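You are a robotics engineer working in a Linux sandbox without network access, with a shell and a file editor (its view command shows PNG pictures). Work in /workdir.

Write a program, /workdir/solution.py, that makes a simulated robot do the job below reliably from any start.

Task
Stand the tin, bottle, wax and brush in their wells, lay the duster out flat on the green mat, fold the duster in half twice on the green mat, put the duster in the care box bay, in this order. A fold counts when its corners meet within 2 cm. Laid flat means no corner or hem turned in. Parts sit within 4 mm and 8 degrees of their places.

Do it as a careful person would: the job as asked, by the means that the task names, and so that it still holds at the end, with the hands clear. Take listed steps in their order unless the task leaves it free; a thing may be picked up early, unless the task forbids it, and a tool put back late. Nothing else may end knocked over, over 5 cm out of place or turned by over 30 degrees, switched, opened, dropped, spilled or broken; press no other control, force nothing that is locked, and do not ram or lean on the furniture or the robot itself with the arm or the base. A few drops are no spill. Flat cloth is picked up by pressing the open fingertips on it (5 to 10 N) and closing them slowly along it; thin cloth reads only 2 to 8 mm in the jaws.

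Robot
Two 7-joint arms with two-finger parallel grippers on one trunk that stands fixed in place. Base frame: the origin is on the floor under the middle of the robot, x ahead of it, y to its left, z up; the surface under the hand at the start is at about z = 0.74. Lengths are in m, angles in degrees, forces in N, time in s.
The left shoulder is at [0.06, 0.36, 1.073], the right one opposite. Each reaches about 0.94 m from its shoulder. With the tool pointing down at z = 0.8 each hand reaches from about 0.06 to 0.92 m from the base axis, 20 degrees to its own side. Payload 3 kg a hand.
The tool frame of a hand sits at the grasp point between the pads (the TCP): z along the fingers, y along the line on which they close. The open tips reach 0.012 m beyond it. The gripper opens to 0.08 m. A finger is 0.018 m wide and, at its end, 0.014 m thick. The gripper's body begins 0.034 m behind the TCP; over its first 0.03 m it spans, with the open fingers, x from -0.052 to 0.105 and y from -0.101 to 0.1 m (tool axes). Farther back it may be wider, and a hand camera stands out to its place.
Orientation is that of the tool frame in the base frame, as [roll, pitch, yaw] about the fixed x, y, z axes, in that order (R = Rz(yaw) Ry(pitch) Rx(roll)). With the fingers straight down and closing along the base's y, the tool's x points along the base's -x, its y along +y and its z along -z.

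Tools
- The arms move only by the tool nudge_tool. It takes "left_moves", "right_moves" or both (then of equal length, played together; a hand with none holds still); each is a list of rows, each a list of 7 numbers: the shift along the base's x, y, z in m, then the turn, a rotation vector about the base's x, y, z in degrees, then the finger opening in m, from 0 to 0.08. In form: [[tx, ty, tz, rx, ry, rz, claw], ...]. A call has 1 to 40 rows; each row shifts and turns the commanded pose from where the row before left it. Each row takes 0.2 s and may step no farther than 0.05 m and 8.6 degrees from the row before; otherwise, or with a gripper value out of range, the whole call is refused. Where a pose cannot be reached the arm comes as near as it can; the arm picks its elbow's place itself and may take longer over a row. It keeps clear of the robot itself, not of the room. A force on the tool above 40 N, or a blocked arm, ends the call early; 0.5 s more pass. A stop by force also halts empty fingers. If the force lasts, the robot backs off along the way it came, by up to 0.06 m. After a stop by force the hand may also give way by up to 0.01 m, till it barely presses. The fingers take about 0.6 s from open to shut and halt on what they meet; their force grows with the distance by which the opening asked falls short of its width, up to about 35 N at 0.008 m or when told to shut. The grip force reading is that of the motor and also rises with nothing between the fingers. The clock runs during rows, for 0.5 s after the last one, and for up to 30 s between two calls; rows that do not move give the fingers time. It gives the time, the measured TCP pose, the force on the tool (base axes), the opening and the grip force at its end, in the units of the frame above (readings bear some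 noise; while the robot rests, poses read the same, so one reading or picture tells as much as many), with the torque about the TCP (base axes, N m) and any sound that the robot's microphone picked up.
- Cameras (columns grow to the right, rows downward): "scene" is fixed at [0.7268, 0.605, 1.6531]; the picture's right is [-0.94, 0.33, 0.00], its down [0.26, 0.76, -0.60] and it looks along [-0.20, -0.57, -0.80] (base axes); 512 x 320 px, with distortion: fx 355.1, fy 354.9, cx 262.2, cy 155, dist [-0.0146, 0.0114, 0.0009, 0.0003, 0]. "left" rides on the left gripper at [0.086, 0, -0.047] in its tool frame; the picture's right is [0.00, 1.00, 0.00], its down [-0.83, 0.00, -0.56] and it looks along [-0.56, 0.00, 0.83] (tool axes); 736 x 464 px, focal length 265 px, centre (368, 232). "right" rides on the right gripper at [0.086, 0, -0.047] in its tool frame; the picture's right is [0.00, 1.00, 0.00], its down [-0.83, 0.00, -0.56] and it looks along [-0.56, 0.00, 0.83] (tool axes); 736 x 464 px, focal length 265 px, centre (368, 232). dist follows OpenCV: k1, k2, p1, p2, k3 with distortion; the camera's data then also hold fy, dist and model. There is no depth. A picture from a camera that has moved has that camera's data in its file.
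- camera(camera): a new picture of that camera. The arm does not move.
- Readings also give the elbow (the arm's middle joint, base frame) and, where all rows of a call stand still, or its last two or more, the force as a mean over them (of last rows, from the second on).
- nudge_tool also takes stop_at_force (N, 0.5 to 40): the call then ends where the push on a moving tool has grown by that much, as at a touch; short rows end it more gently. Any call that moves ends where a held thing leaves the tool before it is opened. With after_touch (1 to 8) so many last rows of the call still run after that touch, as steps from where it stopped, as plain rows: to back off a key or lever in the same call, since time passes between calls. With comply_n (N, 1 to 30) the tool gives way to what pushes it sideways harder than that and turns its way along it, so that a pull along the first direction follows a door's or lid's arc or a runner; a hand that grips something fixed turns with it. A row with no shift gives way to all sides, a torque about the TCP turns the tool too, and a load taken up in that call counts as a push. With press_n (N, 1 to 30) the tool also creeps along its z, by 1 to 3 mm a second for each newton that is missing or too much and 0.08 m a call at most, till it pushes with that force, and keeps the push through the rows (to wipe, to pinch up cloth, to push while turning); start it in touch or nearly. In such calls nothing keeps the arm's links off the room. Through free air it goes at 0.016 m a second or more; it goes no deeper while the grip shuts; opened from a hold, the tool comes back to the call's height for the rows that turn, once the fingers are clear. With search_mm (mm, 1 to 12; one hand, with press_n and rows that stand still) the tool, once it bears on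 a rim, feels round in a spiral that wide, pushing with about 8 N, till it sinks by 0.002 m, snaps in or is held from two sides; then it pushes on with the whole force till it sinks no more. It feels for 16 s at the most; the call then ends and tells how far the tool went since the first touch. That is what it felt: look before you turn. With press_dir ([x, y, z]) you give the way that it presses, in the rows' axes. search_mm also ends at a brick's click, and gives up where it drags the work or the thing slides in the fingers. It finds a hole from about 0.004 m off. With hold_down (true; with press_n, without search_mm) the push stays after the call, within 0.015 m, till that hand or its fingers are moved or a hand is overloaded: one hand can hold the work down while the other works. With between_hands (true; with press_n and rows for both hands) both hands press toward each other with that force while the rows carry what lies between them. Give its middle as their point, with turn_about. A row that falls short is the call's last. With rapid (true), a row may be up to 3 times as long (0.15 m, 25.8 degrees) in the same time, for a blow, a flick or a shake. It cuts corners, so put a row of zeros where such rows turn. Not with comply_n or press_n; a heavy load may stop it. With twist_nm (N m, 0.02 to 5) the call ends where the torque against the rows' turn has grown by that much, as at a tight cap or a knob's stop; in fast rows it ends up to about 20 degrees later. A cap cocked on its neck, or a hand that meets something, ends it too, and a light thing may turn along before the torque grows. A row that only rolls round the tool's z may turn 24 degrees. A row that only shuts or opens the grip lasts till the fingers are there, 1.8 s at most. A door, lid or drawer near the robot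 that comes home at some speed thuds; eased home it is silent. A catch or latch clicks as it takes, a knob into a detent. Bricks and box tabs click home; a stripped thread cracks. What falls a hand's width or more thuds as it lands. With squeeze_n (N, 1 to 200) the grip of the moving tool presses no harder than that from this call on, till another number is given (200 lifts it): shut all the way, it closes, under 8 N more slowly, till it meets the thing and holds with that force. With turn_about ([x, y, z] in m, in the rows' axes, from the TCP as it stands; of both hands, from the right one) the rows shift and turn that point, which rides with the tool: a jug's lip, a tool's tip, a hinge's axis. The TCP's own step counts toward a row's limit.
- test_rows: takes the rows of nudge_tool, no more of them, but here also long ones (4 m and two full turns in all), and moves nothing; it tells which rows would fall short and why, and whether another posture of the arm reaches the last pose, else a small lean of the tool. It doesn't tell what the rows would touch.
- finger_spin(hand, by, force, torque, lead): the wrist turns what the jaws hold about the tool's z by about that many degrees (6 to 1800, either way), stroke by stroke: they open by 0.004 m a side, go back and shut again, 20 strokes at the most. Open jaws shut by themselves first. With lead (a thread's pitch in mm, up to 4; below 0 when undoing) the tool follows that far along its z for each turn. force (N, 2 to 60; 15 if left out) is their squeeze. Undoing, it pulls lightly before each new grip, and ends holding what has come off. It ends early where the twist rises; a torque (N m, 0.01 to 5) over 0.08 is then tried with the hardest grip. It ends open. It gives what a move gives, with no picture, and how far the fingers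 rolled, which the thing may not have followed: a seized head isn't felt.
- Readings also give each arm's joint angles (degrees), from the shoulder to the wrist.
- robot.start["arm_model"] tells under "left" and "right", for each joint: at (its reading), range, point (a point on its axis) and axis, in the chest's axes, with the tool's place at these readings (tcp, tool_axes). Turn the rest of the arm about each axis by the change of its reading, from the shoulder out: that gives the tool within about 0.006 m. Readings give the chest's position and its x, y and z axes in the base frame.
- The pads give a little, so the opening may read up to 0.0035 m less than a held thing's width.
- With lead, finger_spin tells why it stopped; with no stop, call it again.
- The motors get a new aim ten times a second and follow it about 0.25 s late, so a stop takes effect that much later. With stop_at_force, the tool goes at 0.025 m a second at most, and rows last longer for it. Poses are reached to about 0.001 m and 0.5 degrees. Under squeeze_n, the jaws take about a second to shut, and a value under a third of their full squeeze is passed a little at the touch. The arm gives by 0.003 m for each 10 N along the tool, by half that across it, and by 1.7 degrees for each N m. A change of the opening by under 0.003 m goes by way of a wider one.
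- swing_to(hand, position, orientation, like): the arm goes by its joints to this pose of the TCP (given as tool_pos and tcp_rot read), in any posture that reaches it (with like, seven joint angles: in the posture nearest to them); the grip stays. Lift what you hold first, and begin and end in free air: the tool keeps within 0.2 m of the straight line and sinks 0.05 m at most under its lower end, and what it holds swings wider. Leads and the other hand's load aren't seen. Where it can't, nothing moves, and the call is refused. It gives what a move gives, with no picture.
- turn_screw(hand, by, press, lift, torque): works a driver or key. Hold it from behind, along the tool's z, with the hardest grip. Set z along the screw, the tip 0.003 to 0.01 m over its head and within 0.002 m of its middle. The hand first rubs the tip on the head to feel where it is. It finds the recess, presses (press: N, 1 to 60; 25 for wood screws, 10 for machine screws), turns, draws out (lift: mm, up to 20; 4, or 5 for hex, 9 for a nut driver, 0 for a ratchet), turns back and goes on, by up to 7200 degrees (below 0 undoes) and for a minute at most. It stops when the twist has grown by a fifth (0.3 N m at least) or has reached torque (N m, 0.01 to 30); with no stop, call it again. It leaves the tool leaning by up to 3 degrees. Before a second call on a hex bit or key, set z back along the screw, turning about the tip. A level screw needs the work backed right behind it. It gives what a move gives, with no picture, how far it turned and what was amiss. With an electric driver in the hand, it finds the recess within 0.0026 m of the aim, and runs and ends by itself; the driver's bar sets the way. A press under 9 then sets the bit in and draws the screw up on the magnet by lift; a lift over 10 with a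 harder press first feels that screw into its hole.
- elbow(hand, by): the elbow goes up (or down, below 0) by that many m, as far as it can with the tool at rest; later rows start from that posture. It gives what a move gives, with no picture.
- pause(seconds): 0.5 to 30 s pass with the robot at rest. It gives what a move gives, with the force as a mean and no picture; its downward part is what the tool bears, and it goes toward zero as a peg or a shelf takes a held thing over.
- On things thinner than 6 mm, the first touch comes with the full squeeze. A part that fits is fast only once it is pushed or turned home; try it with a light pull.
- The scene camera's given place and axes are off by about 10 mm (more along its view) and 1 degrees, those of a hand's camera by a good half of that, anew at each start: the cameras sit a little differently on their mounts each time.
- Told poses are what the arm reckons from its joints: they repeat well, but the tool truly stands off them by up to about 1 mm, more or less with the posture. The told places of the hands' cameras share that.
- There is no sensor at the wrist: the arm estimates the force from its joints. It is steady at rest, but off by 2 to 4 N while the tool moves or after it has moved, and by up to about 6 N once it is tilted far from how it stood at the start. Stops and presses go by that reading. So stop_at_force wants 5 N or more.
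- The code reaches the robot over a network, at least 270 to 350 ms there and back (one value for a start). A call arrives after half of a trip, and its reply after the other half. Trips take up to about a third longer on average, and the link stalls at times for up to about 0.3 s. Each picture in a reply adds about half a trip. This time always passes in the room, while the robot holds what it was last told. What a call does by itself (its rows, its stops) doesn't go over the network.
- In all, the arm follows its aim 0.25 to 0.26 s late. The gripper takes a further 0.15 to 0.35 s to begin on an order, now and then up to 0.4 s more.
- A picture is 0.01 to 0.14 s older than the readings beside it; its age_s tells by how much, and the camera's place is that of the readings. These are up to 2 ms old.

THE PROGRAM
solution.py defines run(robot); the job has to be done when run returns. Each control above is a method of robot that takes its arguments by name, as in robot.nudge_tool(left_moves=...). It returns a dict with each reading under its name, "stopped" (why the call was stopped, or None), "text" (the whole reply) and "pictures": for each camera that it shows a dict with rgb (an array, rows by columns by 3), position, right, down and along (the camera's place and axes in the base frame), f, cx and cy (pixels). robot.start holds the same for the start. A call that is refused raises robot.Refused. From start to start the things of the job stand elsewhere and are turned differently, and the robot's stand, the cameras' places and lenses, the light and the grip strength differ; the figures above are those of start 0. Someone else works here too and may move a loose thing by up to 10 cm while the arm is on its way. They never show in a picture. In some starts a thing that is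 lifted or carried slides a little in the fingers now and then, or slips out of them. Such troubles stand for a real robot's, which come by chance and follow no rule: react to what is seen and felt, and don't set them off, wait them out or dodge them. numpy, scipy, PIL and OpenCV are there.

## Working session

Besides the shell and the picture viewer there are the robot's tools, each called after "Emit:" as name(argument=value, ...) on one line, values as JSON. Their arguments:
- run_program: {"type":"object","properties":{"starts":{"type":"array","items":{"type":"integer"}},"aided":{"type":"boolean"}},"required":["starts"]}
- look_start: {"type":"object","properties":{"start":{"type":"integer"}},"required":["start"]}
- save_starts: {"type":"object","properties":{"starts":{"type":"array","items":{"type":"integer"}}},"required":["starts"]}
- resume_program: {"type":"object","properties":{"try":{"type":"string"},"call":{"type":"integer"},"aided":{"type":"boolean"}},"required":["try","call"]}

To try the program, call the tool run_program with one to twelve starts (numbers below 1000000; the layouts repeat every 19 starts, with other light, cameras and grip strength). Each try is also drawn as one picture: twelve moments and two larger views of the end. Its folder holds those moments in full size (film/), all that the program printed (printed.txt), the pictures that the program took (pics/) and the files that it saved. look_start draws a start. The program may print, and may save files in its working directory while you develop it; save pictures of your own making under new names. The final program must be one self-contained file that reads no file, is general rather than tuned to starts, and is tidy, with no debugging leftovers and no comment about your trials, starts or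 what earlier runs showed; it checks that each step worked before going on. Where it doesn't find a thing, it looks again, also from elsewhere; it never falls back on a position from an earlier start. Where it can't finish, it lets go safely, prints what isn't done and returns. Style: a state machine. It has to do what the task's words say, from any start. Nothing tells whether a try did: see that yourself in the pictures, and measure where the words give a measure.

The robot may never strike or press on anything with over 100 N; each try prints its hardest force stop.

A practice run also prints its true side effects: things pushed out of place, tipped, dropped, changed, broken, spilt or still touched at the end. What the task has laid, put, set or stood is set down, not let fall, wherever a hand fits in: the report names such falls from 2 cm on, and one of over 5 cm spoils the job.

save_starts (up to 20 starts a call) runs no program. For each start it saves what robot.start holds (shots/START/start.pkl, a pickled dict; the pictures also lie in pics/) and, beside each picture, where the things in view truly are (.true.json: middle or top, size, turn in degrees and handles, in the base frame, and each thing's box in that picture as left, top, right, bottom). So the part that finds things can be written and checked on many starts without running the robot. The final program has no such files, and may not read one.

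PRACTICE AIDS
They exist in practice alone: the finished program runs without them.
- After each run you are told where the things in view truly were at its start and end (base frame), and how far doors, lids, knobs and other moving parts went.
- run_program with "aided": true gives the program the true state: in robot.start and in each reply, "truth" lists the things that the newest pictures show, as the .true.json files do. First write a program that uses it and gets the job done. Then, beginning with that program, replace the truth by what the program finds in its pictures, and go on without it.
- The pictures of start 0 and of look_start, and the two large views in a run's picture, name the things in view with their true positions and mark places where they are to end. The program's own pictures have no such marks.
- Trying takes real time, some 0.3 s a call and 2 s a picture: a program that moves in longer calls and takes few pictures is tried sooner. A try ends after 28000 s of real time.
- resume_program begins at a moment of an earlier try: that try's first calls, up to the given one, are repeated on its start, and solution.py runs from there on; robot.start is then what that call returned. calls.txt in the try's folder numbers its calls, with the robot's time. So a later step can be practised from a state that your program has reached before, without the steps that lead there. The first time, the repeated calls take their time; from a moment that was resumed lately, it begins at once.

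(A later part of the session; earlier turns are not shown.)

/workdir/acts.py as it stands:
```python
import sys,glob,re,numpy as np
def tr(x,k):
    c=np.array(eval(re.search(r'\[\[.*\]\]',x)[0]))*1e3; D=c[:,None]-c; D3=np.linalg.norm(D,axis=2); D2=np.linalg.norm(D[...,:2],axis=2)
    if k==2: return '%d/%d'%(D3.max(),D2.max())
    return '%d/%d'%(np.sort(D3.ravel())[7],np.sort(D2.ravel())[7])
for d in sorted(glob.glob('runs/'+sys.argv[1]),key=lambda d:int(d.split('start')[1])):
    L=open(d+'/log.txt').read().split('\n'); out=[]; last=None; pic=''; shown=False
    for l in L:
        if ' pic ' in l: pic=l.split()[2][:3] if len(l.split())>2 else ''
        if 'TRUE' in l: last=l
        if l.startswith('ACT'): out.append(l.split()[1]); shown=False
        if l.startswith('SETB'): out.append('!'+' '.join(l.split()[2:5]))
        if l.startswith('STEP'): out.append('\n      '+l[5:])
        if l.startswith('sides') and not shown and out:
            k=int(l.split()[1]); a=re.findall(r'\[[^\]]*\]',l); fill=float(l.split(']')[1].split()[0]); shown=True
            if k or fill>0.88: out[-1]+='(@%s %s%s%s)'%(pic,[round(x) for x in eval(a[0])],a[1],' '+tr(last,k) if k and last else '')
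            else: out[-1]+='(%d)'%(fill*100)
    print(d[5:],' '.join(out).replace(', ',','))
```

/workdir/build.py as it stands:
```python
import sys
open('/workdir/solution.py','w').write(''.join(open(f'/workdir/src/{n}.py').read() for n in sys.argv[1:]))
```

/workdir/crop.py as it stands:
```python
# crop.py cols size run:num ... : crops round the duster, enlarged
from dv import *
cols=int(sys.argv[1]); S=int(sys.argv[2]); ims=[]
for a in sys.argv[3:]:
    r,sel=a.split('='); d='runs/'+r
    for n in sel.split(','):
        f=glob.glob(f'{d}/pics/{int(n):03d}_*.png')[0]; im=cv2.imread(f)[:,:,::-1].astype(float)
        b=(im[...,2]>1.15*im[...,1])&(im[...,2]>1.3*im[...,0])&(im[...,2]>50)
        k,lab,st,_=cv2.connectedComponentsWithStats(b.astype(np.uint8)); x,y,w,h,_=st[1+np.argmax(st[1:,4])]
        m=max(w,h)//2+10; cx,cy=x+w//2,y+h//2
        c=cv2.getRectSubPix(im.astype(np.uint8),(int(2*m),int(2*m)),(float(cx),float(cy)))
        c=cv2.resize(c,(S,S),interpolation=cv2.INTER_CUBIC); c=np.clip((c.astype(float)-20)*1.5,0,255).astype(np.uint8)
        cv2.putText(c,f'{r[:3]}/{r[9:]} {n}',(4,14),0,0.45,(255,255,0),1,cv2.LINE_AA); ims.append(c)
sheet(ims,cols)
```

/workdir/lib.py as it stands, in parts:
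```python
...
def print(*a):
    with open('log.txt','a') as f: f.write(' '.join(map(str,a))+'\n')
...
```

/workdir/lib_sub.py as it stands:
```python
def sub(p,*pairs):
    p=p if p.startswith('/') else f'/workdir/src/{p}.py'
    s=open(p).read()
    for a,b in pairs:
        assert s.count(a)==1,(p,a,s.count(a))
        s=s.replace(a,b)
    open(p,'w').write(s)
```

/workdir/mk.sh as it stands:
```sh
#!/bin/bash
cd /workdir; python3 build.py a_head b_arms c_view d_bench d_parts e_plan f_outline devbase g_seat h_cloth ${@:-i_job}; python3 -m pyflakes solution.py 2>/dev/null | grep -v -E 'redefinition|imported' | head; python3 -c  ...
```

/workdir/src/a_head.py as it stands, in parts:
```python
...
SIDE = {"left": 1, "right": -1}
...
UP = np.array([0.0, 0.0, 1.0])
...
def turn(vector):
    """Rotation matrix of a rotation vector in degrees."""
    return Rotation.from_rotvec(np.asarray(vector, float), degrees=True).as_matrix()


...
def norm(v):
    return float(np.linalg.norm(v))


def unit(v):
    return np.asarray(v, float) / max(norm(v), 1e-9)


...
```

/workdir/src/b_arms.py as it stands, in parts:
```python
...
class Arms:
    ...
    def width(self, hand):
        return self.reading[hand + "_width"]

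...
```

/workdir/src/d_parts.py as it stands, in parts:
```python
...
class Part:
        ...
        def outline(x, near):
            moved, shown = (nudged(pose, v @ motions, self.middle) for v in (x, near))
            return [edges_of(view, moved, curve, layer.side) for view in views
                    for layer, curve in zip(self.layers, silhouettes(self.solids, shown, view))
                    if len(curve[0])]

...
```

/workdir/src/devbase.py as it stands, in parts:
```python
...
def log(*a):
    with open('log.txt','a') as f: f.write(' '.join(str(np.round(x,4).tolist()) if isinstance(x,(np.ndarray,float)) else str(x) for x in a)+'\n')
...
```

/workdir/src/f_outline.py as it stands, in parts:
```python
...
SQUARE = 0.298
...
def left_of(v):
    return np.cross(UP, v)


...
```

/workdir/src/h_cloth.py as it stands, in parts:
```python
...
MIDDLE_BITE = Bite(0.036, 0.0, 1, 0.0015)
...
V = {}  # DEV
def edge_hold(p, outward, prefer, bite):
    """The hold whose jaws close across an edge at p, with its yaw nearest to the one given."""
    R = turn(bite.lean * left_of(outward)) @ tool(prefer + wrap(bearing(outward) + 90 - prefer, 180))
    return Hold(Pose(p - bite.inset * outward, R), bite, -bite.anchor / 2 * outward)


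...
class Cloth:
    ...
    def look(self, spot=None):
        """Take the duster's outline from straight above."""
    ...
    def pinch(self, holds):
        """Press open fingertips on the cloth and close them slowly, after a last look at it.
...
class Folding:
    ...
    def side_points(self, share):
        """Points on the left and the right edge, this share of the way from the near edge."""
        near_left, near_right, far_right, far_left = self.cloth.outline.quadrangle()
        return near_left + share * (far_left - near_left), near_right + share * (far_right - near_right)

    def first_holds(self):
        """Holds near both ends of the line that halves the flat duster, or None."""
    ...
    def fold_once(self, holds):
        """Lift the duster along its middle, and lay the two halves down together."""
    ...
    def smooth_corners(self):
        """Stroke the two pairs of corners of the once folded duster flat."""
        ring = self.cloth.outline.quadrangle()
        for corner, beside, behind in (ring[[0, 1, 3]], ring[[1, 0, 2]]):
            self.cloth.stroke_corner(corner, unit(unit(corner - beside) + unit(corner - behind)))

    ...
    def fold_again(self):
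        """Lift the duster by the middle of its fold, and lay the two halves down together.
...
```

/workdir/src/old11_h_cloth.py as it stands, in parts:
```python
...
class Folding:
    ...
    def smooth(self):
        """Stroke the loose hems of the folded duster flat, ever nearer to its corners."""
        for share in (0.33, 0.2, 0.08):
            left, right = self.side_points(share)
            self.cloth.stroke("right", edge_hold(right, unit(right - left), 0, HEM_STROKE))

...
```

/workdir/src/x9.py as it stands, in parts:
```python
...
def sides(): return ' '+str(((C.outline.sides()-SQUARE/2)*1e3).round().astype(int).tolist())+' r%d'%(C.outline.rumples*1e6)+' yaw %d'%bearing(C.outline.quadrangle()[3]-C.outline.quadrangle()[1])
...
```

```bash
cd /workdir; cp src/h_cloth.py src/old12_h_cloth_diamond.py; cp src/i_job.py src/old12_i_job_diamond.py; cp src/old11_h_cloth.py src/h_cloth.py; cp src/old11_i_job.py src/i_job.py
ls runs/051_start30 | head -20; grep -n -B6 -A3 "ACT fold1" runs/051_start30/log.txt | cut -c1-200; sed -n 48,60p runs/051_start30/calls.txt; cat src/x9.py; cat ex.sh; for r in 057_start137 057_start146 057_start134 056_start123 056_start43 075_start161; do grep -B8 -m1 "ACT fold1" runs/$r/log.txt | grep -o -E "^#[0-9]+ t=[0-9.]+ r=[0-9]+" | tail -1; done
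```

```text
cal.dev
calls.txt
film
film.png
log.txt
pics
printed.txt
shots.pkl
solution.py
116-#50 t=161.3 r=478 right [0.552, -0.1831, 1.0758] rot [-179.9, -34.2, 0.0] F [-1.3, 0.2, -1.3] w 0.0796 q [11, -15, 8, 146, -28, 19, -137]  
117-#51 pic 068_right.png
118-outline 0.9837 True [([0.507, -0.285], 92, [0.29, 0.29], 3), ([0.802, -0.298], 92, [0.3, 0.29], 2), ([0.816, -0.002], 88, [0.29, 0.29], 3), ([0.521, 0.013], 87, [0.3, 0.29], 3)]
119-   TRUE 0.99 [[0.523, 0.012, 0.747], [0.815, -0.005, 0.746], [0.795, -0.295, 0.753], [0.507, -0.281, 0.741]] top 0.753 
120-sides 0 [-3.9468, -1.3994, -1.8375, -2.451] 0.9837 corner gaps [2, 4, 2, 1]
121-skew 0.9006
122:ACT fold1
123-#53 t=167.3 r=486 left [0.666, -0.0326, 0.8402] rot [179.8, 0.3, 87.2] F [-0.7, -0.8, 0.4] w 0.0244 q [14, 50, 24, 83, -23, 52, -48]  
124-#53 t=167.3 r=486 right [0.6545, -0.2571, 0.8401] rot [180.0, 0.0, -92.6] F [-2.1, -0.9, -1.3] w 0.0796 q [8, 29, 1, 116, -1, 36, -77]  
125-#54 pic 072_left.png
48 149.9 s nudge_tool
49 155.3 s nudge_tool
50 161.3 s nudge_tool
51 161.7 s camera
52 162.2 s test_rows
53 167.3 s nudge_tool
54 167.6 s camera
55 168.1 s camera
56 170.6 s nudge_tool
57 180.1 s nudge_tool
58 182.1 s nudge_tool
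59 184.1 s nudge_tool
60 191.8 s nudge_tool
def rel(msg):
    c=np.array(robot.truth['duster']['own_corners'])[order]*1e3; D=c[:,None]-c
    log('STEP',msg,*['(%d %d %d)'%(*(p-c[0])[:2],p[2]-740) for p in c],'%d/%d'%(np.linalg.norm(D,axis=2).max(),np.linalg.norm(D[...,:2],axis=2).max()))
def sides(): return ' '+str(((C.outline.sides()-SQUARE/2)*1e3).round().astype(int).tolist())+' r%d'%(C.outline.rumples*1e6)+' yaw %d'%bearing(C.outline.quadrangle()[3]-C.outline.quadrangle()[1])
C.look(); order=V.get('order',[2,3,0,1])
if V.get('prep'):
    _,_,fr,fl=C.outline.quadrangle(); ah=left_of(unit(fr-fl)); ins,jaw=V['prep']
    hold=Hold(Pose((fr+fl)/2-ins*ah,tool(bearing(ah)+180)),Bite(jaw,ins,2,0.0005))
    C.pinch({'right':hold}); log('STEP prep w %.1f'%(A.width('right')*1e3)); C.holds={}
    A.move({'right':raised(A.aim['right'],-0.012),'step':0.005},{'right_jaw':0.078,'rows':5},{'right':raised(A.aim['right'],0.05)},step=0.02)
    C.outline.correction=lambda *a: np.zeros(3)
F.fold_again(); C.look(); rel('folded'+sides())
if V.get('smooth'): F.smooth(); C.look(); rel('smoothed'+sides())
if V.get('stow',1):
    F.stow(); C.look(placed(C.bench.box, BAY_MIDDLE - [0.04, 0, 0])); rel('stowed'+sides()+str(F.lies_in_bay()))
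for d in $(ls -d runs/$1 | sort -V); do echo "${d#runs/} $(grep VARIANT $d/log.txt | sed "s/.*x[0-9]*.py',\?//")"; grep -E '^(STEP|SETB)' $d/log.txt | sed 's/, /,/g; s/^STEP/   /' | grep -v -E '^ +start' | cut -c1-150; done
#140 t=358.8 r=772
#239 t=706.1 r=1537
#188 t=555.2 r=1244
#136 t=382.9 r=785
#179 t=450.9 r=914
#109 t=336.8 r=644
```

```bash
cd /workdir; cat > src/x12.py <<'E'
def f1(msg):
    c=np.array(robot.truth['duster']['own_corners'])[order]*1e3
    log('STEP',msg,'L3-L4',(c[2]-c[3]).round().astype(int).tolist(),'L2-L1',(c[1]-c[0]).round().astype(int).tolist(),((C.outline.sides()-SQUARE/np.array([1,2,1,2]))*1e3).round().astype(int).tolist())
def rel(msg):
    c=np.array(robot.truth['duster']['own_corners'])[order]*1e3; D=c[:,None]-c
    log('STEP',msg,*['(%d %d %d)'%(*(p-c[0])[:2],p[2]-740) for p in c],'%d/%d'%(np.linalg.norm(D,axis=2).max(),np.linalg.norm(D[...,:2],axis=2).max()),((C.outline.sides()-SQUARE/2)*1e3).round().astype(int).tolist())
C.look(); c=np.array(robot.truth['duster']['own_corners']); order=[int(np.argmax((c-c.mean(0))[:,:2]@v)) for v in ((1,-1),(-1,-1),(-1,1),(1,1))]
F.fold_once(F.first_holds(V.get('twist',0))); C.look(); f1('fold1')
if V.get('corners'): F.smooth_corners(); C.look(); f1('corners')
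left,right=F.side_points(V.get('share',0.35))
if V.get('full'):
    F.fold_again(); C.look(); rel('fold2')
    if V['full']>1: F.smooth(); C.look(); rel('smooth')
else:
    C.pinch({"right": edge_hold(left, unit(left-right), 0, END_SCOOP._replace(least=0,most=1))}); log('STEP w %.1f'%(A.width('right')*1e3))
E
python3 - <<'E'
from lib_sub import sub
sub('h_cloth',("def first_holds(self):","def first_holds(self, twist=0):"),
("edge_hold(p - SIDE[h] * inset * along, left_of(along), -90","edge_hold(p - SIDE[h] * inset * along, turn(-twist * UP) @ left_of(along), -90"))
E
./mk.sh; cat > queue.txt <<'E'
run='051_start30',exp='x12.py',twist=15
E
```

```text
(no output)
```

Emit:
resume_program(try="051_start30", call=50, aided=true)

```text
start 30: the program ran to its end; ended at 218 s after 21 calls; force stops 0; side effects: care cloth is still touched; picture: runs/076_start30/film.png
truly, at the start (base frame, m): dubbin tin middle [0.524, 0.153, 0.754], turned 169.0 degrees; oil bottle middle [0.675, 0.319, 0.779], turned 73.0 degrees; wax block middle [0.489, 0.268, 0.757], turned 35.0 degrees; horsehair brush middle [0.498, 0.059, 0.757], turned -84.0 degrees; duster middle [0.719, -0.186, 0.758], its own corners [[0.664, -0.093, 0.741], [0.699, -0.185, 0.741], [0.818, -0.222, 0.745], [0.643, -0.239, 0.741]], 24% lying open; green mat top [0.678, -0.18, 0.74], turned -90.0 degrees; care box bay top [0.691, 0.145, 0.746], turned -90.0 degrees; wooden care box middle [0.728, 0.145, 0.753], turned -90.0 degrees; order box lid flap middle [0.698, 0.487, 0.741], turned to 0.0 degrees (shut 90.0, open 0.0); pocket panel middle [0.768, -0.495, 0.759], turned -90.0 degrees
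truly, at the end (base frame, m): dubbin tin middle [0.524, 0.153, 0.754], turned 169.0 degrees; oil bottle middle [0.675, 0.319, 0.779], turned 73.0 degrees; wax block middle [0.489, 0.268, 0.757], turned 35.0 degrees; horsehair brush middle [0.498, 0.059, 0.757], turned -84.0 degrees; duster middle [0.577, -0.159, 0.745], its own corners [[0.521, -0.032, 0.778], [0.528, -0.032, 0.768], [0.51, -0.302, 0.741], [0.508, -0.303, 0.743]], 48% lying open; green mat top [0.678, -0.18, 0.74], turned -90.0 degrees; care box bay top [0.691, 0.145, 0.746], turned -90.0 degrees; wooden care box middle [0.728, 0.145, 0.753], turned -90.0 degrees
truly, parts that move: order box lid flap turns from 90 (shut) to 0 (open) degrees: 0 at the start, 0 to 0 on the way, 0 at the end; order box right lid wing turns from 90 (shut) to 0 (open) degrees: 0 at the start, 0 to 0 on the way, 0 at the end; order box lid turns from 90 (shut) to 0 (open) degrees: 0 at the start, 0 to 0 on the way, 0 at the end; order box back wall turns from 90 (shut) to 0 (open) degrees: -0 at the start, -0 to -0 on the way, -0 at the end
run='051_start30',exp='x12.py',twist=15
```

```bash
cd /workdir; bash ex.sh '076_*'; grep -E "pinched|lifted" runs/076_*/log.txt
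```

```text
076_start30 twist=15
    fold1 L3-L4 [0,-3,5] L2-L1 [-3,0,2] [2,-2,-3,-2]
    w 7.0
pinched [2.0, 2.0] ['left', 'right']
lifted [2.0, 2.0]
pinched [7.0] ['right']
lifted [7.0]
```

```bash
cd /workdir; cat > queue.txt <<'E'
run='051_start30',exp='x12.py',twist=26,corners=1,full=1
E
cat > c7.py <<'E'
import glob,re,sys,numpy as np
T=lambda l:np.array(eval(re.search(r'\[\[.*\]\]',l)[0]))*1e3
X=[];Y=[];N=[]
for d in sorted(sum([glob.glob('runs/'+g) for g in sys.argv[1].split(',')],[])):
    L=open(d+'/log.txt').read().split('\n'); last=None; st=''; first=False
    for i,l in enumerate(L):
        if 'TRUE' in l: last=T(l)
        if l.startswith('ACT'): st=l.split()[1]; first=True
        if l.startswith('sides 0'): s0=[eval(a) for a in re.findall(r'\[[^\]]*\]',l)]; fill=float(re.search(r'\] ([0-9.]+) corner',l)[1])
        if l.startswith('skew') and first and st in('hem','tip'):
            first=False
            if fill>0.88 and min(s0[0])>-33 and max(s0[0])<14:
                m=last.mean(0); o=[int(np.argmax((last-m)[:,:2]@v)) for v in ((1,-1),(-1,-1),(-1,1),(1,1))]
                X.append([float(l.split()[1]),*s0[0],*s0[1]]); Y.append(o[3]%2); N.append((d[5:],st))
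X=np.array(X);Y=np.array(Y)
for k in np.argsort(X[:,0]): print(Y[k],N[k][1],X[k].round().astype(int).tolist())
E
python3 c7.py '051_*,055_*,056_*,057_*,075_*' | tr -d ' ' | paste - - - 
```

```text
1hem[-31,-27,-19,-17,-3,10,-2,5,9]	1hem[-26,-9,-5,-17,-6,4,4,5,30]	1hem[-23,-4,-1,-23,-9,4,3,5,25]
1hem[-21,-9,-7,-13,-4,8,31,7,22]	1hem[-20,3,-3,-31,-6,8,3,0,2]	1hem[-20,-2,-1,-19,-7,9,4,6,27]
1tip[-16,-12,-18,-10,-9,7,3,3,3]	1hem[-15,-2,0,-13,-11,5,2,2,19]	1hem[-12,0,-3,-16,-10,5,5,0,20]
1hem[-11,-7,-2,-6,-2,1,3,3,-1]	1hem[-11,-10,-3,-6,-3,3,3,4,-1]	1hem[-11,-4,-3,-10,-6,3,1,2,1]
0tip[-10,-3,-10,-5,-13,6,0,3,2]	1hem[-10,-1,1,-16,-10,5,6,1,20]	1hem[-8,0,-3,-10,-1,3,3,1,3]
1tip[-8,-5,-4,-6,-2,5,4,0,5]	1tip[-7,-9,-24,-13,-9,1,3,2,11]	1hem[-6,-4,-4,-7,-3,5,2,1,3]
1hem[-6,-4,-4,-9,-1,4,10,-1,4]	1hem[-6,-2,-6,-13,-10,5,4,3,5]	1hem[-6,0,-5,-13,-2,4,6,7,2]
1hem[-6,-10,3,-12,-11,7,4,6,45]	1hem[-6,-4,-6,-6,-1,5,1,-2,2]	1hem[-5,-8,-6,-6,-5,1,5,3,-2]
1tip[-5,-3,-14,-20,-1,7,5,-1,4]	1hem[-5,-5,-3,-9,-3,5,3,3,5]	1hem[-4,-3,-3,-7,-6,4,3,3,10]
1hem[-4,-5,-2,-8,-4,3,5,6,4]	1hem[-4,-6,-2,-3,-6,0,4,5,3]	1hem[-3,-2,-5,-9,-1,3,3,3,3]
0hem[-3,-7,-9,-7,-3,2,4,4,4]	1hem[-3,-1,-1,-6,-1,5,3,3,5]	1hem[-3,0,2,-6,-2,4,4,4,5]
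1hem[-3,-3,-3,-12,-4,2,2,0,-1]	0hem[-3,-1,-3,-20,-2,7,2,0,1]	1hem[-2,1,2,-6,-1,4,3,4,5]
1tip[-2,-7,-5,-4,-3,4,3,2,6]	0hem[-2,-1,-4,-11,-3,7,3,2,6]	1hem[-1,1,1,-7,0,4,3,3,6]
1hem[-1,-4,-3,-4,-3,5,7,4,6]	0tip[-1,-15,-7,-8,-3,4,7,1,0]	0hem[-1,-2,-2,-4,3,4,4,2,3]
1hem[-1,-3,-3,-8,-1,4,5,0,10]	1hem[-1,-2,-4,-10,-8,3,3,-1,2]	1tip[-1,-5,-3,-3,-4,0,3,1,8]
0tip[0,-10,-3,-9,-23,2,3,6,2]	0hem[0,-2,-3,-4,2,4,2,1,5]	0hem[0,-3,-2,-12,-11,3,4,3,-1]
1hem[0,-2,-4,-5,-1,1,7,1,1]	1hem[0,-1,2,-7,-1,3,7,1,3]	0hem[0,-1,-1,-4,2,4,4,2,4]
0hem[1,0,0,-9,1,3,5,1,4]	0hem[1,-5,-3,-2,-1,15,1,2,0]	0hem[1,-4,-1,-8,-5,3,4,1,-1]
1tip[1,-5,-5,-1,1,6,5,3,4]	0hem[1,-2,-1,-13,0,3,5,1,3]	0hem[3,-6,-2,-12,-8,1,3,2,-1]
0hem[3,-4,-1,-6,-4,2,1,-1,1]	0hem[3,-3,-2,-6,-1,4,3,2,3]	0tip[3,-5,-2,-2,-5,1,3,2,7]
0hem[3,-3,-1,-8,-4,3,3,1,3]	0tip[4,-12,-6,-1,-10,3,1,2,5]	1hem[4,-5,-5,-13,-4,0,4,1,1]
0hem[4,-5,1,-6,-4,16,5,9,4]	0tip[4,-9,-4,-3,-5,3,3,0,2]	0hem[5,-14,3,-3,-12,24,3,5,2]
0hem[5,-7,-2,-7,-3,5,4,2,5]	0hem[5,-7,-5,-8,-5,2,0,1,1]	0hem[6,-4,-1,-9,-4,3,4,12,3]
0hem[6,-8,-2,-7,-1,4,0,3,5]	0hem[6,-9,-6,-8,-3,1,5,6,2]	0hem[6,-5,-3,-11,-2,3,1,2,3]
0hem[7,-9,-11,-8,-3,4,6,8,3]	0hem[7,-9,-3,-8,-2,2,3,3,2]	0tip[7,-5,-10,-9,-6,3,2,3,1]
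0hem[8,-12,-1,0,-7,21,3,2,1]	0hem[8,-3,-5,-10,-2,1,2,-1,3]	0hem[9,-6,-2,-8,-5,3,4,8,1]
0hem[10,-4,-6,-9,-2,6,4,7,5]	0hem[10,-6,-3,-8,-6,1,3,2,2]	0tip[10,-7,-4,-8,-2,1,1,-1,4]
0hem[10,-4,-6,-11,-3,7,5,6,-1]	0tip[10,-6,-2,-24,-28,4,6,5,-3]	0hem[11,-5,-2,-24,-7,2,6,0,-1]
0hem[11,-8,-4,-6,-8,18,4,1,8]	0hem[11,-2,-2,-15,-12,1,3,5,-3]	0hem[11,-10,-3,-12,-6,2,10,0,3]
0hem[12,-3,-8,-11,-9,3,5,0,6]	0hem[13,-10,-3,-8,-9,2,3,7,2]	0hem[14,-2,-5,-25,-1,4,4,3,3]
0hem[15,-14,2,-5,-7,22,5,2,6]	0hem[16,-7,-13,-20,-2,0,3,42,4]	0hem[17,-12,-2,-5,-14,21,5,0,2]
```

Emit:
resume_program(try="051_start30", call=50, aided=true)

```text
start 30: the program ran to its end; ended at 181 s after 8 calls; force stops 0; side effects: care cloth is still touched; picture: runs/077_start30/film.png
truly, at the start (base frame, m): dubbin tin middle [0.524, 0.153, 0.754], turned 169.0 degrees; oil bottle middle [0.675, 0.319, 0.779], turned 73.0 degrees; wax block middle [0.489, 0.268, 0.757], turned 35.0 degrees; horsehair brush middle [0.498, 0.059, 0.757], turned -84.0 degrees; duster middle [0.719, -0.186, 0.758], its own corners [[0.664, -0.093, 0.741], [0.699, -0.185, 0.741], [0.818, -0.222, 0.745], [0.643, -0.239, 0.741]], 24% lying open; green mat top [0.678, -0.18, 0.74], turned -90.0 degrees; care box bay top [0.691, 0.145, 0.746], turned -90.0 degrees; wooden care box middle [0.728, 0.145, 0.753], turned -90.0 degrees; order box lid flap middle [0.698, 0.487, 0.741], turned to 0.0 degrees (shut 90.0, open 0.0); pocket panel middle [0.768, -0.495, 0.759], turned -90.0 degrees
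truly, at the end (base frame, m): dubbin tin middle [0.524, 0.153, 0.754], turned 169.0 degrees; oil bottle middle [0.675, 0.319, 0.779], turned 73.0 degrees; wax block middle [0.489, 0.268, 0.757], turned 35.0 degrees; horsehair brush middle [0.498, 0.059, 0.757], turned -84.0 degrees; duster middle [0.663, -0.142, 0.742], its own corners [[0.547, 0.014, 0.747], [0.809, -0.006, 0.744], [0.778, -0.298, 0.751], [0.517, -0.278, 0.741]], 90% lying open; green mat top [0.678, -0.18, 0.74], turned -90.0 degrees; care box bay top [0.691, 0.145, 0.746], turned -90.0 degrees; wooden care box middle [0.728, 0.145, 0.753], turned -90.0 degrees; pocket panel middle [0.768, -0.495, 0.759], turned -90.0 degrees; flap panel middle [0.858, -0.495, 0.759], turned -90.0 degrees; panel rest middle [0.873, -0.495, 0.748], turned -90.0 degrees; ring tab middle [0.963, -0.417, 0.759], turned -90.0 degrees; cat badge middle [0.96, -0.495, 0.759], turned -90.0 degrees; ring tab middle [0.963, -0.573, 0.759], turned -90.0 degrees
truly, parts that move: order box lid flap turns from 90 (shut) to 0 (open) degrees: 0 at the start, 0 to 0 on the way, 0 at the end; order box right lid wing turns from 90 (shut) to 0 (open) degrees: 0 at the start, 0 to 0 on the way, 0 at the end; order box right back ear turns from 90 (shut) to 0 (open) degrees: 0 at the start, 0 to 0 on the way, 0 at the end; order box right side turns from 90 (shut) to 0 (open) degrees: 0 at the start, 0 to 0 on the way, 0 at the end; order box lid turns from 90 (shut) to 0 (open) degrees: 0 at the start, 0 to 0 on the way, 0 at the end; order box back wall turns from 90 (shut) to 0 (open) degrees: -0 at the start, -0 to -0 on the way, -0 at the end
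run='051_start30',exp='x12.py',twist=26,corners=1,full=1
Setback: the fingers did not take up the cloth
```

```bash
cd /workdir; bash ex.sh '077_*'; grep -E "pinched|lifted" runs/077_*/log.txt
```

```text
077_start30 twist=26,corners=1,full=1
SETBACK the fingers did not take up the cloth 
pinched [1.5, 0.0] ['left', 'right']
lifted [1.5, 0.0]
```

```bash
cd /workdir; python3 - <<'E'
from lib_sub import sub
sub('h_cloth',("turn(-twist * UP) @ left_of(along), -90 * SIDE[h], MIDDLE_BITE)","turn(-twist * UP) @ left_of(along), -90 * SIDE[h], MIDDLE_BITE._replace(jaw=V.get('jaw', 0.036)))"))
E
./mk.sh; cat > queue.txt <<'E'
run='051_start30',exp='x12.py',twist=19,jaw=0.032,corners=1,full=1
E
```

```text
(no output)
```

Emit:
resume_program(try="051_start30", call=50, aided=true)

```text
start 30: the program ran to its end; ended at 182 s after 8 calls; force stops 0; side effects: care cloth is still touched; picture: runs/078_start30/film.png
truly, at the start (base frame, m): dubbin tin middle [0.524, 0.153, 0.754], turned 169.0 degrees; oil bottle middle [0.675, 0.319, 0.779], turned 73.0 degrees; wax block middle [0.489, 0.268, 0.757], turned 35.0 degrees; horsehair brush middle [0.498, 0.059, 0.757], turned -84.0 degrees; duster middle [0.719, -0.186, 0.758], its own corners [[0.664, -0.093, 0.741], [0.699, -0.185, 0.741], [0.818, -0.222, 0.745], [0.643, -0.239, 0.741]], 24% lying open; green mat top [0.678, -0.18, 0.74], turned -90.0 degrees; care box bay top [0.691, 0.145, 0.746], turned -90.0 degrees; wooden care box middle [0.728, 0.145, 0.753], turned -90.0 degrees; order box lid flap middle [0.698, 0.487, 0.741], turned to 0.0 degrees (shut 90.0, open 0.0); pocket panel middle [0.768, -0.495, 0.759], turned -90.0 degrees
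truly, at the end (base frame, m): dubbin tin middle [0.524, 0.153, 0.754], turned 169.0 degrees; oil bottle middle [0.675, 0.319, 0.779], turned 73.0 degrees; wax block middle [0.489, 0.268, 0.757], turned 35.0 degrees; horsehair brush middle [0.498, 0.059, 0.757], turned -84.0 degrees; duster middle [0.663, -0.145, 0.742], its own corners [[0.541, 0.01, 0.747], [0.81, -0.009, 0.746], [0.775, -0.3, 0.752], [0.519, -0.283, 0.741]], 91% lying open; green mat top [0.678, -0.18, 0.74], turned -90.0 degrees; care box bay top [0.691, 0.145, 0.746], turned -90.0 degrees; wooden care box middle [0.728, 0.145, 0.753], turned -90.0 degrees; pocket panel middle [0.768, -0.495, 0.759], turned -90.0 degrees; flap panel middle [0.858, -0.495, 0.759], turned -90.0 degrees; panel rest middle [0.873, -0.495, 0.748], turned -90.0 degrees; ring tab middle [0.963, -0.417, 0.759], turned -90.0 degrees; cat badge middle [0.96, -0.495, 0.759], turned -90.0 degrees; ring tab middle [0.963, -0.573, 0.759], turned -90.0 degrees
truly, parts that move: order box lid flap turns from 90 (shut) to 0 (open) degrees: 0 at the start, 0 to 0 on the way, 0 at the end; order box right lid wing turns from 90 (shut) to 0 (open) degrees: 0 at the start, 0 to 0 on the way, 0 at the end; order box right back ear turns from 90 (shut) to 0 (open) degrees: 0 at the start, 0 to 0 on the way, 0 at the end; order box right side turns from 90 (shut) to 0 (open) degrees: 0 at the start, 0 to 0 on the way, 0 at the end; order box lid turns from 90 (shut) to 0 (open) degrees: 0 at the start, 0 to 0 on the way, 0 at the end; order box back wall turns from 90 (shut) to 0 (open) degrees: -0 at the start, -0 to -0 on the way, -0 at the end
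run='051_start30',exp='x12.py',twist=19,jaw=0.032,corners=1,full=1
Setback: the fingers did not take up the cloth
```

```bash
cd /workdir; bash ex.sh '078_*'; grep -E "pinched|lifted" runs/078_*/log.txt; grep -h -A22 "ACT fold1" runs/05[5-7]_*/log.txt | grep -E "^(pinched|shift)" | awk '/pinched/{printf "%s%s ", $2,$3}' 
```

```text
078_start30 twist=19,jaw=0.032,corners=1,full=1
SETBACK the fingers did not take up the cloth 
pinched [0.7, 2.0] ['left', 'right']
lifted [0.7, 2.0]
[2.4,2.4] [2.2,2.2] [2.6,2.6] [2.1,2.1] [2.6,2.6] [2.4,2.6] [2.1,8.4] [2.4,2.4] [2.1,2.1] [1.9,1.9] [2.2,2.4] [2.2,2.2] [2.4,2.4] [2.6,3.0] [2.2,2.2] [2.2,2.2] [2.5,2.5] [2.3,2.3] [2.3,2.3] [2.2,2.2] [2.7,2.0] [2.2,2.2] [2.3,2.3] [2.3,2.3] [2.4,2.4] [2.2,2.2] [2.2,2.2] [2.2,2.4] [2.4,2.4] [2.4,2.2] [2.2,2.2] [2.5,2.5] [2.2,2.2] [2.2,2.2] [2.2,1.9] [2.3,2.3] [2.3,2.3] [2.2,2.2] [2.5,2.5] [2.6,2.4] [2.3,1.8] [2.1,2.3] 
```

```bash
cd /workdir; grep -A22 "ACT fold1" runs/051_start30/log.txt | grep -E "^(pinched|shift)"; grep shift runs/07[678]_*/log.txt; cat > queue.txt <<'E'
run='051_start30',exp='x12.py',twist=15,jaw=0.042,corners=1,full=1
run='051_start30',exp='x12.py',twist=8,jaw=0.068,full=0
E
```

```text
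shift left [0.6893, 0.8193, 0.0] [34, 34] lean 0
shift right [-0.2334, 0.0104, 0.0] [34, 35] lean 0
pinched [2.2, 2.2] ['left', 'right']
runs/076_start30/log.txt:shift left [0.0617, 0.6751, 0.0] [40, 28] lean 0
runs/076_start30/log.txt:shift right [0.3593, 0.1113, 0.0] [40, 29] lean 0
runs/076_start30/log.txt:shift right [-0.5232, 1.3308, 0.0] [-12, 37] lean 2
runs/077_start30/log.txt:shift left [-0.4777, 0.4973, 0.0] [44, 24] lean 0
runs/077_start30/log.txt:shift right [0.2655, 0.0958, 0.0] [44, 25] lean 0
runs/078_start30/log.txt:shift left [0.7032, 0.4519, 0.0] [41, 27] lean 0
runs/078_start30/log.txt:shift right [0.3149, 0.0969, 0.0] [41, 28] lean 0
```

Emit:
resume_program(try="051_start30", call=50, aided=true)

```text
start 30: the program ran to its end; ended at 273 s after 36 calls; force stops 0; side effects: none; picture: runs/079_start30/film.png
truly, at the start (base frame, m): dubbin tin middle [0.524, 0.153, 0.754], turned 169.0 degrees; oil bottle middle [0.675, 0.319, 0.779], turned 73.0 degrees; wax block middle [0.489, 0.268, 0.757], turned 35.0 degrees; horsehair brush middle [0.498, 0.059, 0.757], turned -84.0 degrees; duster middle [0.719, -0.186, 0.758], its own corners [[0.664, -0.093, 0.741], [0.699, -0.185, 0.741], [0.818, -0.222, 0.745], [0.643, -0.239, 0.741]], 24% lying open; green mat top [0.678, -0.18, 0.74], turned -90.0 degrees; care box bay top [0.691, 0.145, 0.746], turned -90.0 degrees; wooden care box middle [0.728, 0.145, 0.753], turned -90.0 degrees; order box lid flap middle [0.698, 0.487, 0.741], turned to 0.0 degrees (shut 90.0, open 0.0); pocket panel middle [0.768, -0.495, 0.759], turned -90.0 degrees
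truly, at the end (base frame, m): dubbin tin middle [0.524, 0.153, 0.754], turned 169.0 degrees; oil bottle middle [0.675, 0.319, 0.779], turned 73.0 degrees; wax block middle [0.489, 0.268, 0.757], turned 35.0 degrees; horsehair brush middle [0.498, 0.059, 0.757], turned -84.0 degrees; duster middle [0.573, -0.232, 0.747], its own corners [[0.517, -0.317, 0.745], [0.503, -0.289, 0.753], [0.507, -0.298, 0.741], [0.506, -0.302, 0.742]], 27% lying open; green mat top [0.678, -0.18, 0.74], turned -90.0 degrees; care box bay top [0.691, 0.145, 0.746], turned -90.0 degrees
truly, parts that move: order box lid flap turns from 90 (shut) to 0 (open) degrees: 0 at the start, 0 to 0 on the way, 0 at the end; order box right lid wing turns from 90 (shut) to 0 (open) degrees: 0 at the start, 0 to 0 on the way, 0 at the end; order box right back ear turns from 90 (shut) to 0 (open) degrees: 0 at the start, 0 to 0 on the way, 0 at the end; order box right side turns from 90 (shut) to 0 (open) degrees: 0 at the start, 0 to 0 on the way, 0 at the end; order box lid turns from 90 (shut) to 0 (open) degrees: 0 at the start, 0 to 0 on the way, 0 at the end; order box back wall turns from 90 (shut) to 0 (open) degrees: -0 at the start, -0 to -0 on the way, -0 at the end
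run='051_start30',exp='x12.py',twist=15,jaw=0.042,corners=1,full=1
```

Emit:
resume_program(try="051_start30", call=50, aided=true)

```text
start 30: the program ran to its end; ended at 221 s after 21 calls; force stops 0; side effects: care cloth is still touched; picture: runs/080_start30/film.png
truly, at the start (base frame, m): dubbin tin middle [0.524, 0.153, 0.754], turned 169.0 degrees; oil bottle middle [0.675, 0.319, 0.779], turned 73.0 degrees; wax block middle [0.489, 0.268, 0.757], turned 35.0 degrees; horsehair brush middle [0.498, 0.059, 0.757], turned -84.0 degrees; duster middle [0.719, -0.186, 0.758], its own corners [[0.664, -0.093, 0.741], [0.699, -0.185, 0.741], [0.818, -0.222, 0.745], [0.643, -0.239, 0.741]], 24% lying open; green mat top [0.678, -0.18, 0.74], turned -90.0 degrees; care box bay top [0.691, 0.145, 0.746], turned -90.0 degrees; wooden care box middle [0.728, 0.145, 0.753], turned -90.0 degrees; order box lid flap middle [0.698, 0.487, 0.741], turned to 0.0 degrees (shut 90.0, open 0.0); pocket panel middle [0.768, -0.495, 0.759], turned -90.0 degrees
truly, at the end (base frame, m): dubbin tin middle [0.524, 0.153, 0.754], turned 169.0 degrees; oil bottle middle [0.675, 0.319, 0.779], turned 73.0 degrees; wax block middle [0.489, 0.268, 0.757], turned 35.0 degrees; horsehair brush middle [0.498, 0.059, 0.757], turned -84.0 degrees; duster middle [0.573, -0.153, 0.747], its own corners [[0.521, -0.042, 0.779], [0.53, -0.029, 0.772], [0.506, -0.294, 0.741], [0.504, -0.297, 0.742]], 43% lying open; green mat top [0.678, -0.18, 0.74], turned -90.0 degrees; care box bay top [0.691, 0.145, 0.746], turned -90.0 degrees; wooden care box middle [0.728, 0.145, 0.753], turned -90.0 degrees
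truly, parts that move: order box lid flap turns from 90 (shut) to 0 (open) degrees: 0 at the start, 0 to 0 on the way, 0 at the end; order box right lid wing turns from 90 (shut) to 0 (open) degrees: 0 at the start, 0 to 0 on the way, 0 at the end; order box right back ear turns from 90 (shut) to 0 (open) degrees: 0 at the start, 0 to 0 on the way, 0 at the end; order box right side turns from 90 (shut) to 0 (open) degrees: 0 at the start, 0 to 0 on the way, 0 at the end; order box lid turns from 90 (shut) to 0 (open) degrees: 0 at the start, 0 to 0 on the way, 0 at the end; order box back wall turns from 90 (shut) to 0 (open) degrees: -0 at the start, -0 to -0 on the way, -0 at the end
run='051_start30',exp='x12.py',twist=8,jaw=0.068,full=0
```

```bash
cd /workdir; bash ex.sh '0[78][90]_*' | tail -12; grep -E "pinched|lifted" runs/079_*/log.txt runs/080_*/log.txt
```

```text
070_start137 stow=0,pitch=66,endshare=0.7
    folded [5,9,2,1] r0 yaw 55 (0 0 2) (-8 10 10) (12 5 1) (5 2 2) 22/20
079_start30 twist=15,jaw=0.042,corners=1,full=1
    fold1 L3-L4 [-2,-6,6] L2-L1 [0,-2,1] [6,-1,-1,-3]
    corners L3-L4 [-4,-6,3] L2-L1 [0,-5,1] [4,-2,-5,-1]
    fold2 (0 0 1) (-1 -4 2) (10 -19 5) (-4 9 13) 32/31 [19,1,-12,5]
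080_start30 twist=8,jaw=0.068,full=0
    fold1 L3-L4 [-1,-8,6] L2-L1 [-2,-2,1] [7,-17,0,-6]
    w 3.1
runs/079_start30/log.txt:pinched [2.0, 2.0] ['left', 'right']
runs/079_start30/log.txt:lifted [2.0, 2.0]
runs/079_start30/log.txt:pinched [3.7] ['right']
runs/079_start30/log.txt:lifted [3.5]
runs/080_start30/log.txt:pinched [2.2, 2.6] ['left', 'right']
runs/080_start30/log.txt:lifted [2.2, 2.6]
runs/080_start30/log.txt:pinched [3.1] ['right']
runs/080_start30/log.txt:lifted [3.1]
```

```bash
cd /workdir; cp src/old11_h_cloth.py src/h_cloth.py; python3 acts.py '075_*' | cut -c1-520; grep -E "^ACT|pic .*right|^outline|^hanging|^foot|^pinched" runs/075_start180/log.txt | grep -B2 -A4 ACT | grep -v -E "^--" | cut -c1-210 | tail -50
```

```text
075_start159 tip !fingers did not(21) drag(44) tip(63) hem(@093 [-5,-2,-24,-7][2,6,0,-1]) stretch(@102 [-3,-2,-8,-5][2,4,2,-2]) fold1(@119 [4,0,-4,-1][5,4,3,-1] 9/8) corners(@131 [1,0,-6,0][5,4,3,0] 9/8) fold2(@145 [15,6,0,10][11,18,9,13] 51/51) stow(@158 [15,5,-7,9][14,25,7,8] 51/50)
075_start160 tip !fingers did not(17) drag(28) tip(65) hem(@091 [-10,-3,-12,-6][2,10,0,3]) stretch(@101 [-7,-2,-5,-2][4,10,1,2]) fold1(@117 [0,0,-2,0][5,6,2,0] 18/10) corners(@130 [-1,-2,-7,1][4,6,2,1] 17/9) fold2(@148 [-6,-3,-3,12][7,11,-1,8] 63/63) stow !fingers did not(@161 [-4,-5,-4,10][6,12,-3,7] 61/61) stow !fingers did not(@175 [-6,-5,-2,10][6,11,-1,7] 60/60) stow !fingers did not(@188 [-2,-5,-7,9][6,12,-4,7] 60/60) stow(@200 [9,-22,4,10][8,15,17,7] 45/43)
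075_start161 drag(38) tip(62) hem(@076 [-1,-3,-20,-2][7,2,0,1]) stretch(@086 [-3,-5,-16,-4][6,3,4,0]) stretch(@096 [-4,-8,-17,-4][6,3,4,0]) stretch(@106 [-5,-12,-16,-3][6,3,4,1]) hem(@124 [0,-3,-10,-1][3,3,1,3]) stretch(@134 [1,-4,-4,0][2,4,0,3]) slide(@141 [-3,-1,-4,-1][3,3,2,3]) fold1(@157 [3,-1,-3,1][4,4,0,2] 18/5) corners(@169 [0,-1,-5,0][2,4,1,2] 14/4) fold2(@182 [12,-2,-6,4][5,6,6,1] 55/55) stow(@194 [13,3,-9,-1][9,10,5,-2] 19/18)
075_start163 tip(59) hem(81) hem(@078 [-4,-1,-9,-4][3,4,12,3]) turn(@086 [-3,-1,-5,-6][3,4,5,1]) fold1(@103 [1,0,-2,-1][5,4,2,-1] 11/5) corners(@116 [0,0,-1,-1][3,3,2,0] 11/5) fold2(@131 [-9,16,-1,-2][8,6,12,17] 61/61) stow(@144 [2,12,-9,3][7,8,11,5] 45/44)
075_start167 tip !fingers did not(25) tip(38) tip(36) tip(40) tip(42) tip(76) hem(80) hem(@172 [-22,-2,-39,-6][5,4,2,-3]) hem(@188 [-46,-2,-9,-4][4,4,3,7]) hem(@205 [3,-3,-31,-6][8,3,0,2]) stretch(@214 [-2,-9,-29,-6][6,2,-2,5]) stretch(@222 [-6,-11,-11,-8][5,1,-2,12]) turn(@229 [-8,-12,-8,-5][3,1,-3,6]) fold1(@244 [0,-3,-9,0][4,4,-2,0] 7/5) corners(@255 [-3,-2,-9,-1][2,3,-1,1] 6/3) fold2(@273 [7,6,2,0][5,5,6,3] 16/11) stow(@285 [6,4,-10,-6][5,5,2,0] 11/10)
075_start169 tip(49) hem(57) tip(41) hem !fingers did not(40) tip(80) hem(@133 [-1,-18,-42,-6][7,6,-3,2]) hem(@151 [-2,-5,-25,-1][4,4,3,3]) stretch(@160 [-1,-11,-18,-3][4,4,19,2]) turn(@167 [-2,-11,-15,-3][5,3,19,2]) turn(@173 [-7,-7,-7,-6][5,1,4,1]) stretch(@183 [-4,-5,-7,-3][3,1,3,1]) fold1(@198 [-1,-1,-7,0][5,3,3,0] 11/4) corners(@209 [-4,-1,-8,-1][4,2,3,0] 7/3) fold2(@223 [8,11,2,-1][2,12,4,3] 21/19) stow(@235 [8,4,-12,-6][6,7,3,0] 19/16)
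075_start178 tip !fingers did not(21) tip(42) tip(45) tip(30) tip(22) tip(42) tip(46) tip(43)
075_start179 tip !fingers did not(18) drag(40) tip(82) hem(@093 [-9,-3,-8,-2][2,3,3,2]) stretch(@102 [-6,-3,-4,0][2,2,2,1]) fold1(@119 [-1,-1,-2,0][5,2,4,0] 7/6) corners(@131 [-2,-2,-5,1][5,1,3,1] 8/7) fold2(@145 [13,6,-3,2][4,13,2,1] 22/21) stow(@157 [11,1,-8,1][7,8,0,1] 15/15)
075_start180 drag(31) tip(32) tip(43) tip(76) hem(79) hem(80) hem(73) hem(80) hem(79) hem(81)
075_start182 tip(62) hem(@059 [-7,-2,-7,-3][5,4,2,5]) stretch(@069 [-5,-1,-5,-2][5,3,2,5]) fold1(@088 [-1,0,-3,0][5,4,2,1] 4/4) corners(@100 [-4,-1,-3,0][4,2,2,2] 4/4) fold2(@120 [22,-4,-10,4][6,15,3,9] 25/24) unfold
075_start186 tip !fingers did not(25) tip(41) tip(44) tip(72) tip(@119 [-10,-3,-9,-23][2,3,6,2]) hem(@138 [-27,-19,-17,-3][10,-2,5,9]) stretch(@147 [-6,-24,-2,-4][5,0,1,12]) turn(@154 [-6,-25,-5,-3][6,1,0,3]) tip(@172 [-3,-10,-5,-13][6,0,3,2]) stretch(@181 [-2,-10,-2,-13][5,2,2,3]) fold1(@197 [14,-1,0,-7][11,12,7,2] 24/24) corners(@208 [13,-1,-4,-6][11,11,5,0] 25/25) tip(32)
075_start188 tip(55) hem !fingers did not(55) hem(71) hem(83) hem(@114 [-8,-4,-6,-8][18,4,1,8]) turn(@122 [-8,-5,-6,-10][17,3,2,7]) turn(@129 [-9,-4,-6,-11][16,3,1,8]) hem(@146 [-3,-3,-7,-6][4,3,3,10]) fold1(@162 [7,0,-2,-5][10,5,0,3] 39/38) corners(@173 [6,0,-2,-5][9,4,1,2] 41/41) hem(50) hem(39)
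foot -0.203 -0.0125 0.0
#56 pic 077_right.png
outline 0.4338 True [([0.709, -0.488], 63, [0.03, 0.28], 4), ([0.711, -0.093], 34, [0.27, 0.13], 0), ([0.503, -0.278], 113, [0.04, 0.28], 4)]
ACT tip [0.6954, -0.1104] [0.5275, -0.2746] 0.311
#60 pic 082_right.png
pinched [2.7, 1.9] ['right']
hanging 0.24
foot -0.203 0.027 0.0
#72 pic 097_right.png
outline 0.7602 True [([0.477, -0.375], 87, [0.29, 0.24], 1), ([0.773, -0.393], 88, [0.21, 0.29], 5), ([0.759, -0.137], 43, [0.03, 0.05], 0), ([0.514, -0.141], 92, [0.24, 0.24], 2)]
ACT hem [0.5184, -0.1875] [0.4914, -0.3598] 0.498
#76 pic 101_right.png
pinched [2.4, 2.6] ['left', 'right']
hanging 0.1725
foot -0.23 0.0437 0.0
#87 pic 115_right.png
outline 0.79 True [([0.458, -0.331], 88, [0.29, 0.23], 4), ([0.755, -0.336], 95, [0.23, 0.3], 1), ([0.767, -0.109], 91, [0.3, 0.23], 4), ([0.464, -0.095], 89, [0.23, 0.3], 4)]
ACT hem [0.4765, -0.1394] [0.4706, -0.3113] 0.497
#91 pic 120_right.png
pinched [2.7, 2.4] ['left', 'right']
hanging 0.1683
foot -0.23 0.0448 0.0
#102 pic 133_right.png
outline 0.8088 True [([0.45, -0.328], 92, [0.29, 0.25], 1), ([0.734, -0.341], 114, [0.03, 0.28], 3), ([0.754, -0.112], 100, [0.29, 0.22], 4), ([0.457, -0.078], 86, [0.25, 0.29], 3)]
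ACT hem [0.4717, -0.1222] [0.4808, -0.328] 0.52
#106 pic 137_right.png
pinched [2.6, 1.9] ['left']
hanging 0.2047
foot -0.2294 0.0371 0.0
#119 pic 152_right.png
outline 0.7311 True [([0.485, -0.335], 89, [0.27, 0.23], 3), ([0.752, -0.353], 89, [0.19, 0.27], 3), ([0.8, -0.144], 99, [0.04, 0.03], 1), ([0.798, -0.106], 92, [0.3, 0.04], 5), ([0.5, -0.107], 97, [0.23, 0.3],
ACT hem [0.5107, -0.1232] [0.4984, -0.3166] 0.467
#123 pic 157_right.png
pinched [10.4, 1.9] ['left', 'right']
hanging 0.1905
foot -0.2157 0.0633 0.0
#135 pic 170_right.png
outline 0.8053 True [([0.473, -0.332], 91, [0.28, 0.25], 2), ([0.776, -0.105], 93, [0.29, 0.22], 4), ([0.482, -0.081], 88, [0.25, 0.17], 3)]
ACT hem [0.4943, -0.1261] [0.4856, -0.3148] 0.513
#139 pic 174_right.png
pinched [2.4, 2.2] ['left', 'right']
hanging 0.186
foot -0.23 0.0363 0.0
#150 pic 187_right.png
outline 0.7915 True [([0.454, -0.344], 91, [0.29, 0.23], 4), ([0.746, -0.353], 95, [0.21, 0.29], 2), ([0.76, -0.104], 90, [0.18, 0.04], 3), ([0.458, -0.115], 89, [0.23, 0.3], 2)]
ACT hem [0.471, -0.1309] [0.4663, -0.3239] 0.469
#154 pic 191_right.png
pinched [3.9, 2.4] ['left', 'right']
hanging 0.1894
foot -0.2164 0.0625 0.0
```

```bash
cd /workdir; python3 crop.py 4 380 075_start180=097,115,133,152,170,187 075_start178=$(grep -B3 ^outline runs/075_start178/log.txt | grep -o -E "pic [0-9]+" | tail -2 | cut -c5- | paste -sd,); grep -A1 "^outline" runs/075_start180/log.txt | grep TRUE | tail -7
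```

```text
   TRUE 0.77 [[0.477, -0.376, 0.747], [0.767, -0.388, 0.751], [0.74, -0.153, 0.787], [0.515, -0.2, 0.743]] top 0.787 
   TRUE 0.79 [[0.756, -0.34, 0.743], [0.461, -0.329, 0.741], [0.469, -0.156, 0.741], [0.763, -0.158, 0.741]] top 0.757 
   TRUE 0.81 [[0.449, -0.329, 0.745], [0.732, -0.331, 0.751], [0.733, -0.172, 0.745], [0.461, -0.124, 0.749]] top 0.762 
   TRUE 0.74 [[0.721, -0.345, 0.749], [0.487, -0.335, 0.741], [0.505, -0.166, 0.741], [0.8, -0.146, 0.742]] top 0.767 
   TRUE 0.81 [[0.474, -0.333, 0.742], [0.754, -0.323, 0.752], [0.77, -0.157, 0.748], [0.484, -0.125, 0.746]] top 0.755 
   TRUE 0.79 [[0.744, -0.35, 0.754], [0.455, -0.341, 0.741], [0.471, -0.175, 0.741], [0.765, -0.144, 0.742]] top 0.758 
   TRUE 0.81 [[0.47, -0.313, 0.744], [0.75, -0.329, 0.751], [0.761, -0.153, 0.766], [0.494, -0.093, 0.744]] top 0.766 
```

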